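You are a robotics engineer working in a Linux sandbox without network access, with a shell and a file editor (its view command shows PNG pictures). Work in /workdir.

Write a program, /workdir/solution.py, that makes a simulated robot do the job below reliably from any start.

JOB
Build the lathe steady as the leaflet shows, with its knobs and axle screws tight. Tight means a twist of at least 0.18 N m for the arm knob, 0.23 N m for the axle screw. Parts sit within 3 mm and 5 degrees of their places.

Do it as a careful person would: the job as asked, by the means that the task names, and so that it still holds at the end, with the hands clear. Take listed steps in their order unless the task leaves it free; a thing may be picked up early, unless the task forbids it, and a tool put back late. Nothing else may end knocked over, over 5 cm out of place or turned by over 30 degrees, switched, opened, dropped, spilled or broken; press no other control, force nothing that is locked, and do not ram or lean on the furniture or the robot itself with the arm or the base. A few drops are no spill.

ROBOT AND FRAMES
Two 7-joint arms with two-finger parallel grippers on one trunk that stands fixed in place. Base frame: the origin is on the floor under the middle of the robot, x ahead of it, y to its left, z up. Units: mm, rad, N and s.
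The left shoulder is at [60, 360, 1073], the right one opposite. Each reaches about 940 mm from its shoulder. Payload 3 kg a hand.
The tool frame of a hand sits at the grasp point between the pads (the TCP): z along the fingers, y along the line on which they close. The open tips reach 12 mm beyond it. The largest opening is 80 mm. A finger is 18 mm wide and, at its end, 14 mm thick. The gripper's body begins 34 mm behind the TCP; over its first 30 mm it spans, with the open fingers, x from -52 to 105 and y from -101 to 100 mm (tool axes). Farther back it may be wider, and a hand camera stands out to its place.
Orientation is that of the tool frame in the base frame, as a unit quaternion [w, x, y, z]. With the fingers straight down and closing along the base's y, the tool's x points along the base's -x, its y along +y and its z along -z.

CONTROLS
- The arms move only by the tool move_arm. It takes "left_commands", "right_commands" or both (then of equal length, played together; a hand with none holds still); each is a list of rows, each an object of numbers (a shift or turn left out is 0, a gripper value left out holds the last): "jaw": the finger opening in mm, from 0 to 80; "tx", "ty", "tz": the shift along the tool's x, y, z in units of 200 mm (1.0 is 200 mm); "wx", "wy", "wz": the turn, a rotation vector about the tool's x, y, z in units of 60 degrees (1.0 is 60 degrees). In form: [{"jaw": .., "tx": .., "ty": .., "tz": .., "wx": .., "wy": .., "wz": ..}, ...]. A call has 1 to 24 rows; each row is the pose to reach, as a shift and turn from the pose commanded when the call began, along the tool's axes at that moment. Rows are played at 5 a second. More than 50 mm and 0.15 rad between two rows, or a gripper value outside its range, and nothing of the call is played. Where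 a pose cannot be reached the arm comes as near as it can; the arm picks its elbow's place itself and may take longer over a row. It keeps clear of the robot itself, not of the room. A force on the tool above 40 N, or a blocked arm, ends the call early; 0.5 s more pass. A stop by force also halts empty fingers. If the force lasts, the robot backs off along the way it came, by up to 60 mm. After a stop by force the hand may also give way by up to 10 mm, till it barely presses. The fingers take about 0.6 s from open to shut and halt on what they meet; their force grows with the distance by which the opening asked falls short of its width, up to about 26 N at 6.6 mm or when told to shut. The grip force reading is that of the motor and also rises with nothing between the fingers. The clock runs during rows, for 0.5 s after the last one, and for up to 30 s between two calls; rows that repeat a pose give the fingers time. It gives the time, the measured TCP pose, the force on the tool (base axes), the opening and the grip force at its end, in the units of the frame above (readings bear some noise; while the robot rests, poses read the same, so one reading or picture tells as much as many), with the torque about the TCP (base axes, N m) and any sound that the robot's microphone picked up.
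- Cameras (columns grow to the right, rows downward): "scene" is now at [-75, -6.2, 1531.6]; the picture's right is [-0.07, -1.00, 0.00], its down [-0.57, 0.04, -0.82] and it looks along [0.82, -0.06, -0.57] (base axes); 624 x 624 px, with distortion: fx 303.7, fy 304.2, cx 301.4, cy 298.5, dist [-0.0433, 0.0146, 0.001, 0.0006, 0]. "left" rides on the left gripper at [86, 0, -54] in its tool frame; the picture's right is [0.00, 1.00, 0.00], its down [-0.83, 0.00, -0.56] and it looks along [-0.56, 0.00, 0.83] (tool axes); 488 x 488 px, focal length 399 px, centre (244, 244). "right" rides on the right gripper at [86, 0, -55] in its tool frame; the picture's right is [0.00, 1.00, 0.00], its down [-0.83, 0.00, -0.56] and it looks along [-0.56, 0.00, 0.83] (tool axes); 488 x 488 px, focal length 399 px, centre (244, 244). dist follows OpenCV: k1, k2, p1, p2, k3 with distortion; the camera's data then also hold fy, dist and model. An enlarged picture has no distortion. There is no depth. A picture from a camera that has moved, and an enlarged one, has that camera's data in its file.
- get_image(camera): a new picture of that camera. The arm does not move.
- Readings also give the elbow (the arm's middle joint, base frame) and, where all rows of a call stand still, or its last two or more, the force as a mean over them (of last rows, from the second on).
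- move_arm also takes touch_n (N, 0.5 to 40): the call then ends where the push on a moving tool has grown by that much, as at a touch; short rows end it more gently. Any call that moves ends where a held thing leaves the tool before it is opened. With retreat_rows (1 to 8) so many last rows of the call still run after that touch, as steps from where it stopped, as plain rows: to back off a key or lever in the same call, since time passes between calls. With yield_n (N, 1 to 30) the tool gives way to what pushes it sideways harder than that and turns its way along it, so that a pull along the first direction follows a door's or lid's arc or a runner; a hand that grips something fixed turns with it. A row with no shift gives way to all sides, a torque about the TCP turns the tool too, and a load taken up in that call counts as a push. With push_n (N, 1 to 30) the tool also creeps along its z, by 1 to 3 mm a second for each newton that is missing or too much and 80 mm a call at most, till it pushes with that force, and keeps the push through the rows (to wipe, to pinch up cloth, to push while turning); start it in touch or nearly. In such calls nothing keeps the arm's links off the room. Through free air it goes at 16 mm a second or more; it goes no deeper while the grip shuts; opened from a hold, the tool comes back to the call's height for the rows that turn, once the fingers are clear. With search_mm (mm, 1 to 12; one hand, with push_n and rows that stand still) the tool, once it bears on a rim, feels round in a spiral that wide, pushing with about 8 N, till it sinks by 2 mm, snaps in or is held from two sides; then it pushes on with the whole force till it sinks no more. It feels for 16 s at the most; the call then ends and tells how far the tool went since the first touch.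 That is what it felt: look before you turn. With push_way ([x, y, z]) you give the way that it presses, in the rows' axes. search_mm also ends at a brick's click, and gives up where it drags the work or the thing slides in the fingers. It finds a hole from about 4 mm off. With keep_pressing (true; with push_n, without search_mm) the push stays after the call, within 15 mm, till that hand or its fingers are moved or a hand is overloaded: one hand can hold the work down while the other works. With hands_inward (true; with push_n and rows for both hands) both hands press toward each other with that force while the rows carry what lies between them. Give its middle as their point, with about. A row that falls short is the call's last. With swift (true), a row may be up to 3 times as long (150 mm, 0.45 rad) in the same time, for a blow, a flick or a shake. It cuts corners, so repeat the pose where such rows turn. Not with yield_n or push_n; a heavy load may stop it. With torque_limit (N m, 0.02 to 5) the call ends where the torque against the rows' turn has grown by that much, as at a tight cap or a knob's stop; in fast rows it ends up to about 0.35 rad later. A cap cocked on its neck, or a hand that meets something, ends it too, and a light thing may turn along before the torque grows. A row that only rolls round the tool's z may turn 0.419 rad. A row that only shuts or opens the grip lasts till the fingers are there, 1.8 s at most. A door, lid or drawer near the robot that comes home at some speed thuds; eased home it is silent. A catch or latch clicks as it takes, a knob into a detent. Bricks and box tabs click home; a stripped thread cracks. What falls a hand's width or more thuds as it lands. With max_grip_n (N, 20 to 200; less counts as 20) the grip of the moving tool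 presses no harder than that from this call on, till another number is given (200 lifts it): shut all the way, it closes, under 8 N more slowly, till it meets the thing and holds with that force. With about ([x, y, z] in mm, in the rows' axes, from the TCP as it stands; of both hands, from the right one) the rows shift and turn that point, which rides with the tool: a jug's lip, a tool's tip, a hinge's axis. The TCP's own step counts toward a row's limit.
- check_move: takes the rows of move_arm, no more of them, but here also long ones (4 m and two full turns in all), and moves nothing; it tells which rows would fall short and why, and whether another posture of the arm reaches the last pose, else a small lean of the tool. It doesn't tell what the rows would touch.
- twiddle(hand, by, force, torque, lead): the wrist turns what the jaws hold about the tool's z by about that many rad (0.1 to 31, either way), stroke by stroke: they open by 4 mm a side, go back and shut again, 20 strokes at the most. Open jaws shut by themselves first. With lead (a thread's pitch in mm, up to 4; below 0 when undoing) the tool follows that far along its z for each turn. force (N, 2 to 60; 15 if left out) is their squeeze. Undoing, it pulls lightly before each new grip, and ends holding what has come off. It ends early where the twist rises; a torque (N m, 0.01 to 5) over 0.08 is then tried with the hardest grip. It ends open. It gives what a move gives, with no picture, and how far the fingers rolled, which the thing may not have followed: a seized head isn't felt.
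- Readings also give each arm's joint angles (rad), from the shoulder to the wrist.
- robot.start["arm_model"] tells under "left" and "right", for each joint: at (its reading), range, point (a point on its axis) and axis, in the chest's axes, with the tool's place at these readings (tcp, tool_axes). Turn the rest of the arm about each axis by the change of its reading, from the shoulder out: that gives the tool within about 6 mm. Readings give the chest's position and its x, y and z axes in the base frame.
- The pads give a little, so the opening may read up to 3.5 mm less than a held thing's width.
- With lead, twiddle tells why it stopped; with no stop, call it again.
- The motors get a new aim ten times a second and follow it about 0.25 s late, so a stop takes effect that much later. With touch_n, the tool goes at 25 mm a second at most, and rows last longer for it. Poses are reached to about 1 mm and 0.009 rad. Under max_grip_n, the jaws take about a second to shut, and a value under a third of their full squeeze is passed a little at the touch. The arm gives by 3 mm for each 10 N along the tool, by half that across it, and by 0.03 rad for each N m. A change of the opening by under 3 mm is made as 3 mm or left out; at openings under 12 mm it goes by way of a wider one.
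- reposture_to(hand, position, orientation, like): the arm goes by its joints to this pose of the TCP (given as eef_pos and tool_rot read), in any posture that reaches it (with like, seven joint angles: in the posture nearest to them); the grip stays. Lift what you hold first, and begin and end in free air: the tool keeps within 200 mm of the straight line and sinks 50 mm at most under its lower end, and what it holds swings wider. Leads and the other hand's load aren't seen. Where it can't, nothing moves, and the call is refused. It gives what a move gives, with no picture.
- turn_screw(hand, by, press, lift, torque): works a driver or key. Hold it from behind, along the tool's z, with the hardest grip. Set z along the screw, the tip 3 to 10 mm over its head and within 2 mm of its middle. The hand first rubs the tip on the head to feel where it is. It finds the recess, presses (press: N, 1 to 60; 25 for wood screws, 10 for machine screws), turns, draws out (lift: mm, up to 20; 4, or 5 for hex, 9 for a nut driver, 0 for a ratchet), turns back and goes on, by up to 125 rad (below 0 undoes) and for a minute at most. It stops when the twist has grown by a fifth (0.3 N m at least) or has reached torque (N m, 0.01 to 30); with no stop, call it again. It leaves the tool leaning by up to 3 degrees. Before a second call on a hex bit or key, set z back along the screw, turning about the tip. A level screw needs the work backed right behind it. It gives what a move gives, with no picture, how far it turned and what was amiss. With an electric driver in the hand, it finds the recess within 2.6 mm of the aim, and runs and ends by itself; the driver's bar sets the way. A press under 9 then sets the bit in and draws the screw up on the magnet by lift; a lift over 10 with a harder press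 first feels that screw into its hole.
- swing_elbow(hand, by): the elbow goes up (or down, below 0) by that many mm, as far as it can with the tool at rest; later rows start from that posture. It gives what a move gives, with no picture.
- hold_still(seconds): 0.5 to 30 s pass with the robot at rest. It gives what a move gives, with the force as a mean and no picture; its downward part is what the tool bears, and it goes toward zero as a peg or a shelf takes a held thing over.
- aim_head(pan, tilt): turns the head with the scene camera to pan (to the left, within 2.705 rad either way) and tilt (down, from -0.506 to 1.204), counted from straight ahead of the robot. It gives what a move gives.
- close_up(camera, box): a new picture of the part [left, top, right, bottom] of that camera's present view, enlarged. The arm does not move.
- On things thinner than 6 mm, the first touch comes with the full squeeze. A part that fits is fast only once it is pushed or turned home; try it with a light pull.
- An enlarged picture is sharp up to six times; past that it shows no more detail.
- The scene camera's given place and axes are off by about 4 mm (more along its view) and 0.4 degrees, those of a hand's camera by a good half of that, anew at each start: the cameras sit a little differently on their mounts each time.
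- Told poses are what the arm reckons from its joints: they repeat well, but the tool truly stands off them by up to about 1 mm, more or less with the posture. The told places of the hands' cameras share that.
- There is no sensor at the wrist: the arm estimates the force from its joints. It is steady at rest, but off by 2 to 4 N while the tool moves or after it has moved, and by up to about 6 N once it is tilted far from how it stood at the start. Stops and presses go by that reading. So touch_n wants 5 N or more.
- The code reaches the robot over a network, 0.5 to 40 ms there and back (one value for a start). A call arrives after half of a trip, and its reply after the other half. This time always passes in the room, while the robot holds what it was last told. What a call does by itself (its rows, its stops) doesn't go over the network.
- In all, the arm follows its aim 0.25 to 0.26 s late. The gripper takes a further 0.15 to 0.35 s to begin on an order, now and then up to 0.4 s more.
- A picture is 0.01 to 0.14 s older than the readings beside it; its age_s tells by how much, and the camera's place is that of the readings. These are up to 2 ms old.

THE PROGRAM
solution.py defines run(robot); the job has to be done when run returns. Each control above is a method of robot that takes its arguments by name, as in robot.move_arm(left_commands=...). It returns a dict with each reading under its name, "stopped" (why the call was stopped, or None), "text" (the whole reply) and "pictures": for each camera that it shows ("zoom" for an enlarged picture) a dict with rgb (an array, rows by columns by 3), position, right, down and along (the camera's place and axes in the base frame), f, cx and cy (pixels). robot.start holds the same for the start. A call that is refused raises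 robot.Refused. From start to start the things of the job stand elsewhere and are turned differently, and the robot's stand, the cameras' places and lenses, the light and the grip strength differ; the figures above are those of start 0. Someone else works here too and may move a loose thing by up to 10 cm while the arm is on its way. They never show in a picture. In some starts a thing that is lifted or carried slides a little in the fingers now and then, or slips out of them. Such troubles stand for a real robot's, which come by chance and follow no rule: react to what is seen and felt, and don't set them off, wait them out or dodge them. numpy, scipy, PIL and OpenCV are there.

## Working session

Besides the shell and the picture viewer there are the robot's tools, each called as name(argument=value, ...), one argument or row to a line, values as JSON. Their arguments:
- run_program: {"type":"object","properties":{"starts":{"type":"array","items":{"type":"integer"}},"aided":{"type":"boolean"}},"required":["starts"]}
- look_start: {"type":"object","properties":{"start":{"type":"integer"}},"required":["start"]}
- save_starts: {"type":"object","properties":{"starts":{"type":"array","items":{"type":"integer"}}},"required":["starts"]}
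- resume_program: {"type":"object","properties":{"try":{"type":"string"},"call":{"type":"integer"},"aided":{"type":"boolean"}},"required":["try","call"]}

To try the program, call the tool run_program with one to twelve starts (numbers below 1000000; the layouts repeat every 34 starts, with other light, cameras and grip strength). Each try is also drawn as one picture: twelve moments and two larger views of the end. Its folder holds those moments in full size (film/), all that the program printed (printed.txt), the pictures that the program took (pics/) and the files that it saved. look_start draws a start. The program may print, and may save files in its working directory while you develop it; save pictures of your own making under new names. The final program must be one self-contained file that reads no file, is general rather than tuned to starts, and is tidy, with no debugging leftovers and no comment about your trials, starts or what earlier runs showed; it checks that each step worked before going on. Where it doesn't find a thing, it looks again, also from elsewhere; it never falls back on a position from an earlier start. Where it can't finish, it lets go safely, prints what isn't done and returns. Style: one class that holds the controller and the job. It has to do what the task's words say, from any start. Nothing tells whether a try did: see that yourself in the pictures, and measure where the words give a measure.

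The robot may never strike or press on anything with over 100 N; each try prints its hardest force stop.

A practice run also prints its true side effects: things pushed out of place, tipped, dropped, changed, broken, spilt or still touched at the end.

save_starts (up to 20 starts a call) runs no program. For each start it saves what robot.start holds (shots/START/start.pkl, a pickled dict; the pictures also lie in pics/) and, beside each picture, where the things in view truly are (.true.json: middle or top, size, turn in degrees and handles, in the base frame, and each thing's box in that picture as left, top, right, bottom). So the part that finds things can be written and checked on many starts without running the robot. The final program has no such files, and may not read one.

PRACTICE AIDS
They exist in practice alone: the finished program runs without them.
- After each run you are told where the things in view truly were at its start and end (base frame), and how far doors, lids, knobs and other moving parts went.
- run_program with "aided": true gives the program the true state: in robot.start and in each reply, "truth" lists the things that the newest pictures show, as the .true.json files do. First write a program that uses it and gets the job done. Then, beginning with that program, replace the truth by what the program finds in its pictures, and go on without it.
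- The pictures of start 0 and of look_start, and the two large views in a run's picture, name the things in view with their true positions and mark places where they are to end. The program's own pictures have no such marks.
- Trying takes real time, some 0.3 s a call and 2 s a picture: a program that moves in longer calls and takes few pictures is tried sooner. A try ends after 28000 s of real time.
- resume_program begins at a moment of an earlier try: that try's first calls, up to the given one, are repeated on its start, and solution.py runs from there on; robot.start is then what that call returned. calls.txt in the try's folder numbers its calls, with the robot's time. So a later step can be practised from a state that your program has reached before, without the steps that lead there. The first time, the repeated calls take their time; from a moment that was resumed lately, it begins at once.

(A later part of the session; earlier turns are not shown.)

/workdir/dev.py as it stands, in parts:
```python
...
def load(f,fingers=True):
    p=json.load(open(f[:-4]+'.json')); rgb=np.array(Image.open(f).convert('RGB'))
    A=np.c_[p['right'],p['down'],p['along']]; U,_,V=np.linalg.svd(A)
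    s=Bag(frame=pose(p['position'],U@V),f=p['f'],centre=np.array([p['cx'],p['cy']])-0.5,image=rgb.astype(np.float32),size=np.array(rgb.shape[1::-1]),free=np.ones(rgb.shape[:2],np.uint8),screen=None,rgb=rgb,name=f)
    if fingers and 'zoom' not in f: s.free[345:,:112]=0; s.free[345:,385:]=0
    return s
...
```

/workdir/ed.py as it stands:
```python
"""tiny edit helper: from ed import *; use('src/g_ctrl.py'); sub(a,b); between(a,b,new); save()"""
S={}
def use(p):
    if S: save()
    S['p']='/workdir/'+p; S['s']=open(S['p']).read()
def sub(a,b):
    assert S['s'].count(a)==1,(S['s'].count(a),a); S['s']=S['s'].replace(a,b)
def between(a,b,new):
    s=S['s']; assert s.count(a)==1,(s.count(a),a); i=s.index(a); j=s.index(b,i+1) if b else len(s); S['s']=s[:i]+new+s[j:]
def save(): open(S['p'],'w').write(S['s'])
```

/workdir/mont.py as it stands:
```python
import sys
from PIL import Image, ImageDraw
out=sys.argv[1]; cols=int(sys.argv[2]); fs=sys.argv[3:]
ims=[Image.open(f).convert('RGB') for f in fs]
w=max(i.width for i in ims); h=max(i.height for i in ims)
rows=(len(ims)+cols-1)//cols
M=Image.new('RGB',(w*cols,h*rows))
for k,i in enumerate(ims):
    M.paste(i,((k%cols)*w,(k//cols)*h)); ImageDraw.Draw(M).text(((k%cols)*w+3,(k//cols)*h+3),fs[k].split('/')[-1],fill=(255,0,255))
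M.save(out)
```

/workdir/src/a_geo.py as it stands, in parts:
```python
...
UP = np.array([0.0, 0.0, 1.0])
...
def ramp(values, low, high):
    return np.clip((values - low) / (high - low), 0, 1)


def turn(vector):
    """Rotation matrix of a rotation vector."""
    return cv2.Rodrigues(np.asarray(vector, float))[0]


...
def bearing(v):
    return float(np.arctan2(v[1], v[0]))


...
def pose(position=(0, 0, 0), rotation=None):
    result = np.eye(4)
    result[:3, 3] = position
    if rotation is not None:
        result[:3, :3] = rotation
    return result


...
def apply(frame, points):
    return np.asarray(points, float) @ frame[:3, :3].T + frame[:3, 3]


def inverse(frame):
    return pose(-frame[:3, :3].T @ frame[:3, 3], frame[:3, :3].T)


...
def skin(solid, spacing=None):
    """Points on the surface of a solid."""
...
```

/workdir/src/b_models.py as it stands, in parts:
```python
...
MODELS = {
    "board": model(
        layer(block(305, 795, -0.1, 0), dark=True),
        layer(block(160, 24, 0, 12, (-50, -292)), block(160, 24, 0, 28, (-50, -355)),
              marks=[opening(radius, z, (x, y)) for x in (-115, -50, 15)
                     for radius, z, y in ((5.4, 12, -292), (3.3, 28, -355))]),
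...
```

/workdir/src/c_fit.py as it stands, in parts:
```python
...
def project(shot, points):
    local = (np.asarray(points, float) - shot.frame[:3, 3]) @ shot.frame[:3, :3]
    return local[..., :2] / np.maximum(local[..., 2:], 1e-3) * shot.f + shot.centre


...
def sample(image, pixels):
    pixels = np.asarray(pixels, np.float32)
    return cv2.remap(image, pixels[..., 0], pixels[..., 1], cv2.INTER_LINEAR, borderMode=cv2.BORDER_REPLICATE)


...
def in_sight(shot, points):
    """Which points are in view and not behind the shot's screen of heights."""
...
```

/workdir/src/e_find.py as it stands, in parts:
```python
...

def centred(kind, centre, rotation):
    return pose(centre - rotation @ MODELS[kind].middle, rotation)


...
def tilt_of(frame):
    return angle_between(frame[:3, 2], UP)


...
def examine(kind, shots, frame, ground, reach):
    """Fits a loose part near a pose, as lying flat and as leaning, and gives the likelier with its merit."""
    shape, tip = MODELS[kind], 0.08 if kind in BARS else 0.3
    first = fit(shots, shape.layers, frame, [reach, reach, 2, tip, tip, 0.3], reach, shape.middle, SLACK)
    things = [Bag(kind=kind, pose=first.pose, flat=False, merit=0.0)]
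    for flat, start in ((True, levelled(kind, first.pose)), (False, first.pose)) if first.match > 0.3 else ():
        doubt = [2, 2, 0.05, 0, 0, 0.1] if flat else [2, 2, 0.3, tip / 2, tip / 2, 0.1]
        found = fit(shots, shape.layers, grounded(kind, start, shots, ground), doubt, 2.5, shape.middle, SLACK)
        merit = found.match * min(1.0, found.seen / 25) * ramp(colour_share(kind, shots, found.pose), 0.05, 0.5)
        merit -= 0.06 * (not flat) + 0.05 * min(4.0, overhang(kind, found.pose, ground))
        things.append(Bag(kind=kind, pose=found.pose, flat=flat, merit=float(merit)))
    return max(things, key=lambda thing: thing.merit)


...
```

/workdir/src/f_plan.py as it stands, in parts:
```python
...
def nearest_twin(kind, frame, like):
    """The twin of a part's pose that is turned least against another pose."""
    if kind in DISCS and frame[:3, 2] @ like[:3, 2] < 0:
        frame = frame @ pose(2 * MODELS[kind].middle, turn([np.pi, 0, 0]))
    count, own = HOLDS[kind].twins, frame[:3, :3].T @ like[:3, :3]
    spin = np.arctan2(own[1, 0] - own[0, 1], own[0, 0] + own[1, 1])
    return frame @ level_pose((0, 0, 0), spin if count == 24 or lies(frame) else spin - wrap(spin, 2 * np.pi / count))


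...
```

```bash
cd /workdir; python3 - <<'E'
exec(open('/workdir/dbg.py').read())
for n in (21,2010):
    S=pickle.load(open(f'gen/{n}.pkl','rb'))
    for t in S.things:
        if t.kind=='knob': print(n,t.pose[:3,3],'tilt %.0f>%.0f'%(np.degrees(tilt_of(t.pose)),np.degrees(bearing(t.pose[:3,2]))))
E
python3 mont.py pics/m.png 4 /tmp/mock21/f0340* /tmp/mock21/f0347* /tmp/mock21/f0356* /tmp/mock21/f0364*
```

```text
21 [898.85 131.51 749.  ] tilt 0>0
21 [894.8  281.13 749.  ] tilt 0>0
21 [822.82 118.58 763.18] tilt 90>-85
2010 [873. 341. 749.] tilt 0>0
2010 [750.84 207.74 749.  ] tilt 0>-174
2010 [862.61 401.98 754.23] tilt 90>-87
```

View /workdir/pics/m.png

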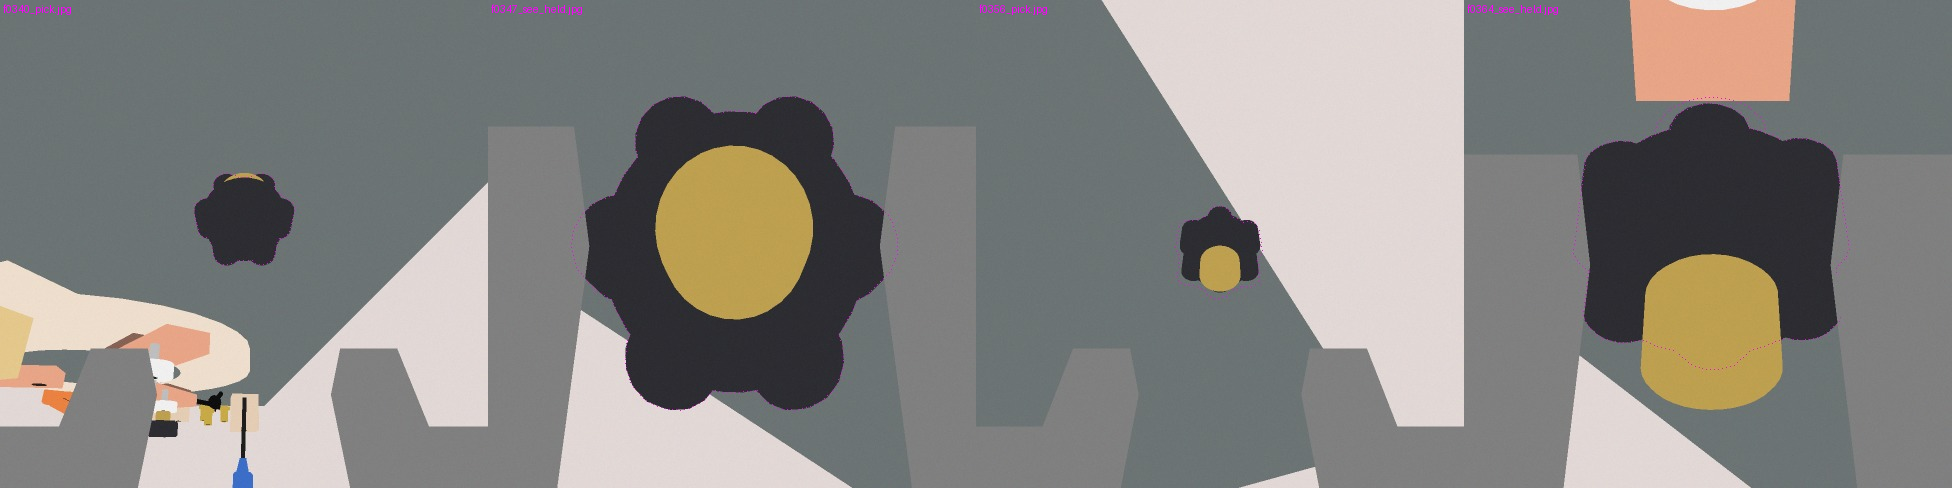

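```bash
cd /workdir; cat > /tmp/e.py <<'E'
from ed import *
use('src/e_find.py')
sub('''def centred(kind,''','''def bush_evidence(shots, frame):
    """How much more brass than other colour there is where a knob in this pose would show its bush."""
    bush, head = MODELS["knob"].solids[:2]
    points, total = 0.85 * skin(bush) + 0.15 * bush.frame[:3, 3], 0.0
    for shot in shots:
        rays = apply(inverse(frame), shot.frame[:3, 3]) - points
        crossings = points + rays * (2 * bush.half[2] - points[:, 2:]) / rays[:, 2:]
        bare = apply(frame, points[(rays[:, 2] < 0) | (np.hypot(*crossings[:, :2].T) > head.half[0] + 3)])
        bare = bare[in_sight(shot, bare)]
        if len(bare):
            colours = sample(shot.tones, project(shot, bare)[None])[0]
            total += (ramp(colours[:, 0] - colours[:, 2], 0.3, 0.55) - 0.3).sum()
    return total


def flipped(frame, height):
    """A pose turned upside down about a point on its z axis."""
    return frame @ pose(UP * 2 * height, turn([np.pi, 0, 0]))


def centred(kind,''')
sub('''        frame = frame @ pose(2 * MODELS[kind].middle, turn([np.pi, 0, 0]))
''','''        frame = flipped(frame, MODELS[kind].middle[2])
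''')
sub('''    things = [Bag(kind=kind, pose=first.pose, flat=False, merit=0.0)]
''','''    if kind == "knob":  # its outline hardly tells on which side the bush is
        first.pose = max(first.pose, flipped(first.pose, shape.solids[1].frame[2, 3]), key=lambda side: bush_evidence(shots, side))
    things = [Bag(kind=kind, pose=first.pose, flat=False, merit=0.0)]
''')
use('src/f_plan.py')
sub('''        frame = frame @ pose(2 * MODELS[kind].middle, turn([np.pi, 0, 0]))
''','''        frame = flipped(frame, MODELS[kind].middle[2])
''')
save()
E
PYTHONPATH=. python3 /tmp/e.py; grep -h " seen " runs/02[456]*/log.txt | awk '{k=$4; for(i=1;i<=NF;i++) if($i ~ /^m[01]\./) m=substr($i,2); a[k]=a[k]" "int(m*100)} END{for(k in a) print k,a[k]}'; cat dat2.py | head -40; cat det.py; cat par.sh
```

```text
wheel  99 97 97 97 97 91 97 90 97 90 89 97 91 87
washer  88 93 100 100 88 100 99 100 93 100 98 100 86 86 98 99 98 99 100 100 81 87 100 99 93 99 89
axle  85 87 97 87 88 91 54 46 42 89 84 61 87 90 81 86 85 85 82 86 87 89 90 83
foot  100 100 100 99 99 99 100 99 94 99
arm  99 99 85 98 100 90 100 98 99 98 89 99 99 99 95 99 99 100 89 100 98 98 99 98 90 98 99 99 89 99 99 99 95 99 99 98 99 97 97 98 100 97
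knob  82 93 90 82 95 91 66 98 73 93 85 89 85 81 0 82 83 87 85 86 76 74 64 76 86 72 50 75 63 74
screw  79 97 82 67 93 93 86 83 91 93 88 89 81 93 81 94 84 85 84 83 94 80 89 85 78 77 91 93
# survey data as independent tiles: base(n) -> stations (lists of tiles), board, ring, maps
exec(open('/workdir/dat.py').read())
import os
K={'steady foot':'foot','slotted arm':'arm','clamp washer':'washer','brass axle':'axle','steady wheel':'wheel','arm knob':'knob','axle screw':'screw'}
def base(n):
    f=f'/workdir/pics/tiles{n}.pkl'
    if not os.path.exists(f):
        shots,truth,D=data(n); stations={}; rings=[]
        for h in HANDS:
            fits=[]
            for s in [s for s in shots if s.hand==h and s.tag=='far']:
                s.frame=s.tool@M0; F=D['ring']
                for r in (8,2): f1=fit([s],MODELS['ring'].layers,F,[4,4,4,.01,.01,.01],r); F=f1.pose
                fits.append(f1)
            c=calibrate(fits,M0); rings.append(c.ring)
            for d in D['data']:
                if d['hand']==h and d['tag'].startswith('view'):
                    s=mk([d]); s.frame=s.tool@c.mount; s.image=s.image.astype(np.uint8); stations.setdefault(d['tag'],[]).append(s)
        stations=sorted(stations.values(),key=lambda g:g[0].frame[1,3]); ring=level_pose(rings[0][:3,3]/2+rings[1][:3,3]/2,bearing(rings[0][:3,0]))
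        tiles=[s for g in stations for s in g]; L=MODELS['board'].layers
        for s in tiles: s.image=s.image.astype(np.float32)
        B=fit(tiles,L,ring@level_pose([-12.5,0,0],np.pi/2),[8,8,0,0,0,.02],8,slack=SLACK).pose; R=ring
        for s in tiles: s.image=s.image.astype(np.uint8)
        pickle.dump((stations,truth,B,R),open(f,'wb'))
    stations,truth,B,R=pickle.load(open(f,'rb'))
    R=Bag(kind='ring',pose=R); key=Bag(kind='key',pose=B@level_pose([108,-291,2],np.pi/2))
    ground=build_up(bench_heights(B),solids_of([R])); screen=build_up(ground,solids_of([key])); tiles=[s for g in stations for s in g]
    for s in tiles: s.image=s.image.astype(np.float32); s.screen=screen; s.blinds=[]; s.tones=tones(s,ground,B[2,3])
    return Bag(stations=stations,tiles=tiles,truth=truth,board=B,ring=R,key=key,ground=ground,screen=screen)
exec(open('/workdir/dat2.py').read())
COL={'arm':(255,0,255),'foot':(0,255,255),'wheel':(0,255,0),'knob':(255,255,0),'axle':(0,0,255),'screw':(255,0,0),'washer':(255,0,0)}
def scene(n):
    S=base(n); t0=time.time(); G=terrain(S.ground); S.G=G
    views=[mosaic(g,S.board[2,3]+6) for g in S.stations]; S.views=views
    known=[placed(S.board,s) for s in MODELS['board'].solids[1:]]+solids_of([S.key])+solids_of([S.ring])[1:]; S.things=[]; S.times={}
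    for kind,c in COUNTS.items():
        t=time.time(); S.things+=find_parts(kind,c,S.tiles,views,G,known+solids_of(S.things)); S.times[kind]=round(time.time()-t,1)
    return S
def crop(S,t,size=150):
    c=centre_of(t); s=min(facing(S.tiles,c),key=lambda s:np.abs(project(s,c)-244).max()); p=project(s,c); r=(75 if t.kind in BARS else 32)*scale_at(s,c)
    k=size/2/r; A=np.array([[k,0,size/2-k*p[0]],[0,k,size/2-k*p[1]]]); im=cv2.warpAffine(s.image.astype(np.uint8),A,(size,size))
    P,N,D=outline(s,MODELS[t.kind].layers,t.pose,4)
    for u in project(s,apply(t.pose,P)):
        x,y=np.round(A@[*u,1]).astype(int)
        if 0<=x<size and 0<=y<size: im[y,x]=COL[t.kind]
    cv2.putText(im,'%.2f %d%s'%(t.merit,round(np.degrees(tilt_of(t.pose))),'' if t.flat else '*'),(2,12),0,.42,(255,0,255),1); return im
if __name__=='__main__':
  ims=[]
  for n in [int(a) for a in sys.argv[1:]] or STARTS:
    S=scene(n); print('---',n,len(S.things),S.times)
    pickle.dump(Bag(board=S.board,ring=S.ring,key=S.key,things=S.things),open(f'/workdir/pics/scene{n}.pkl','wb'))
    for k in COUNTS:
        out=[]; T=[t for t in S.things if t.kind==k]
        for t in T:
            c=centre_of(t); u=min([u for u in S.truth if K.get(u['name'])==k],key=lambda u:np.linalg.norm(u['centre']-c)); e=np.linalg.norm(u['centre']-c); dt=np.degrees(tilt_of(t.pose))-u['tilt']
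            bad=e>2.5 or abs(dt)>4 or (k=='arm' and abs(wrap(bearing(t.pose[:3,0])-deg(u['yaw'])))>.05)
            if e>30 and k in('knob','screw'): bad=False
            if bad or t.merit<.5: out.append('%.2f [e%.1f tilt %d%+.0f flat%d %s]'%(t.merit,e,u['tilt'],dt,t.flat,c.round()))
        if out or len(T)<COUNTS[k]: print('  ',k,*out,'MISSING' if len(T)<COUNTS[k] else '')
        if k not in BARS: ims+=[crop(S,t,125) for t in T]+[np.zeros((9,9,3),np.uint8)]*(COUNTS[k]-len(T))
  sheet(ims,15)
#!/bin/bash
# run det.py in two halves
python3 det.py 11 12 13 14 > /tmp/a.txt 2>&1 & 
sleep 1; sed 's#sheet(ims,15)#sheet(ims,15,"/workdir/pics/m2.png")#' det.py > /tmp/det2.py; python3 /tmp/det2.py 15 16 17 4 > /tmp/b.txt 2>&1; wait
cat /tmp/a.txt /tmp/b.txt; python3 mont.py pics/m.png 1 pics/m.png pics/m2.png
```

```bash
cd /workdir && ls && cat mk.sh && wc -l src/*.py && ls runs | tail -20 && cat mocks.sh && cat par.sh
```

```text
all_truth.txt
an1.py
an2.py
base0.py
cal.py
cam.py
cams0.pkl
collect.py
dat.py
dat2.py
dbg.py
det.py
dev.py
devtail.py
ed.py
exp.py
fails.py
gen
gen.py
gen2.py
kin.py
last.sh
lg.sh
lib0.py
meas.py
meas2.py
meas3.py
meas4.py
meas5.py
mk.sh
mock.py
mocks.sh
mont.py
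ov.py
par.sh
pics
plansim.py
plansims.sh
rep.py
runs
shots
solution.py
src
src_bak8
start0
t1.py
t2.py
t3.py
t4.py
t5.py
t6.py
tails
xb.py
cat src/[a-g]_*.py devtail.py $1 > solution.py
   172 src/a_geo.py
    81 src/b_models.py
   252 src/c_fit.py
   129 src/d_space.py
   290 src/e_find.py
   357 src/f_plan.py
   993 src/g_ctrl.py
  2274 total
022_start15
022_start16
022_start17
022_start4
023_start0
023_start12
023_start14
023_start16
024_start0
024_start12
024_start14
024_start16
025_start12
025_start14
025_start15
025_start16
026_start1
026_start18
026_start3
026_start5
export OMP_NUM_THREADS=1
echo "$@" | tr ' ' '\n' | xargs -P2 -I{} sh -c 'timeout 500 python3 mock.py {} > /tmp/o{}.txt 2>&1'
for n in "$@"; do echo "== $n relays $(grep -c 'idx None' /tmp/mock$n/log.txt)"; grep -E "MOCK (COL|UNR)|!!|END|Trace|Error" /tmp/mock$n/log.txt | cut -c1-200 | awk "!s[\$1]++" | head -${MAXL:-6}; tail -3 /tmp/o$n.txt | grep -v -E "Setback|built|Not done|Giving"; done
#!/bin/bash
# run det.py in two halves
python3 det.py 11 12 13 14 > /tmp/a.txt 2>&1 & 
sleep 1; sed 's#sheet(ims,15)#sheet(ims,15,"/workdir/pics/m2.png")#' det.py > /tmp/det2.py; python3 /tmp/det2.py 15 16 17 4 > /tmp/b.txt 2>&1; wait
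cat /tmp/a.txt /tmp/b.txt; python3 mont.py pics/m.png 1 pics/m.png pics/m2.png
```

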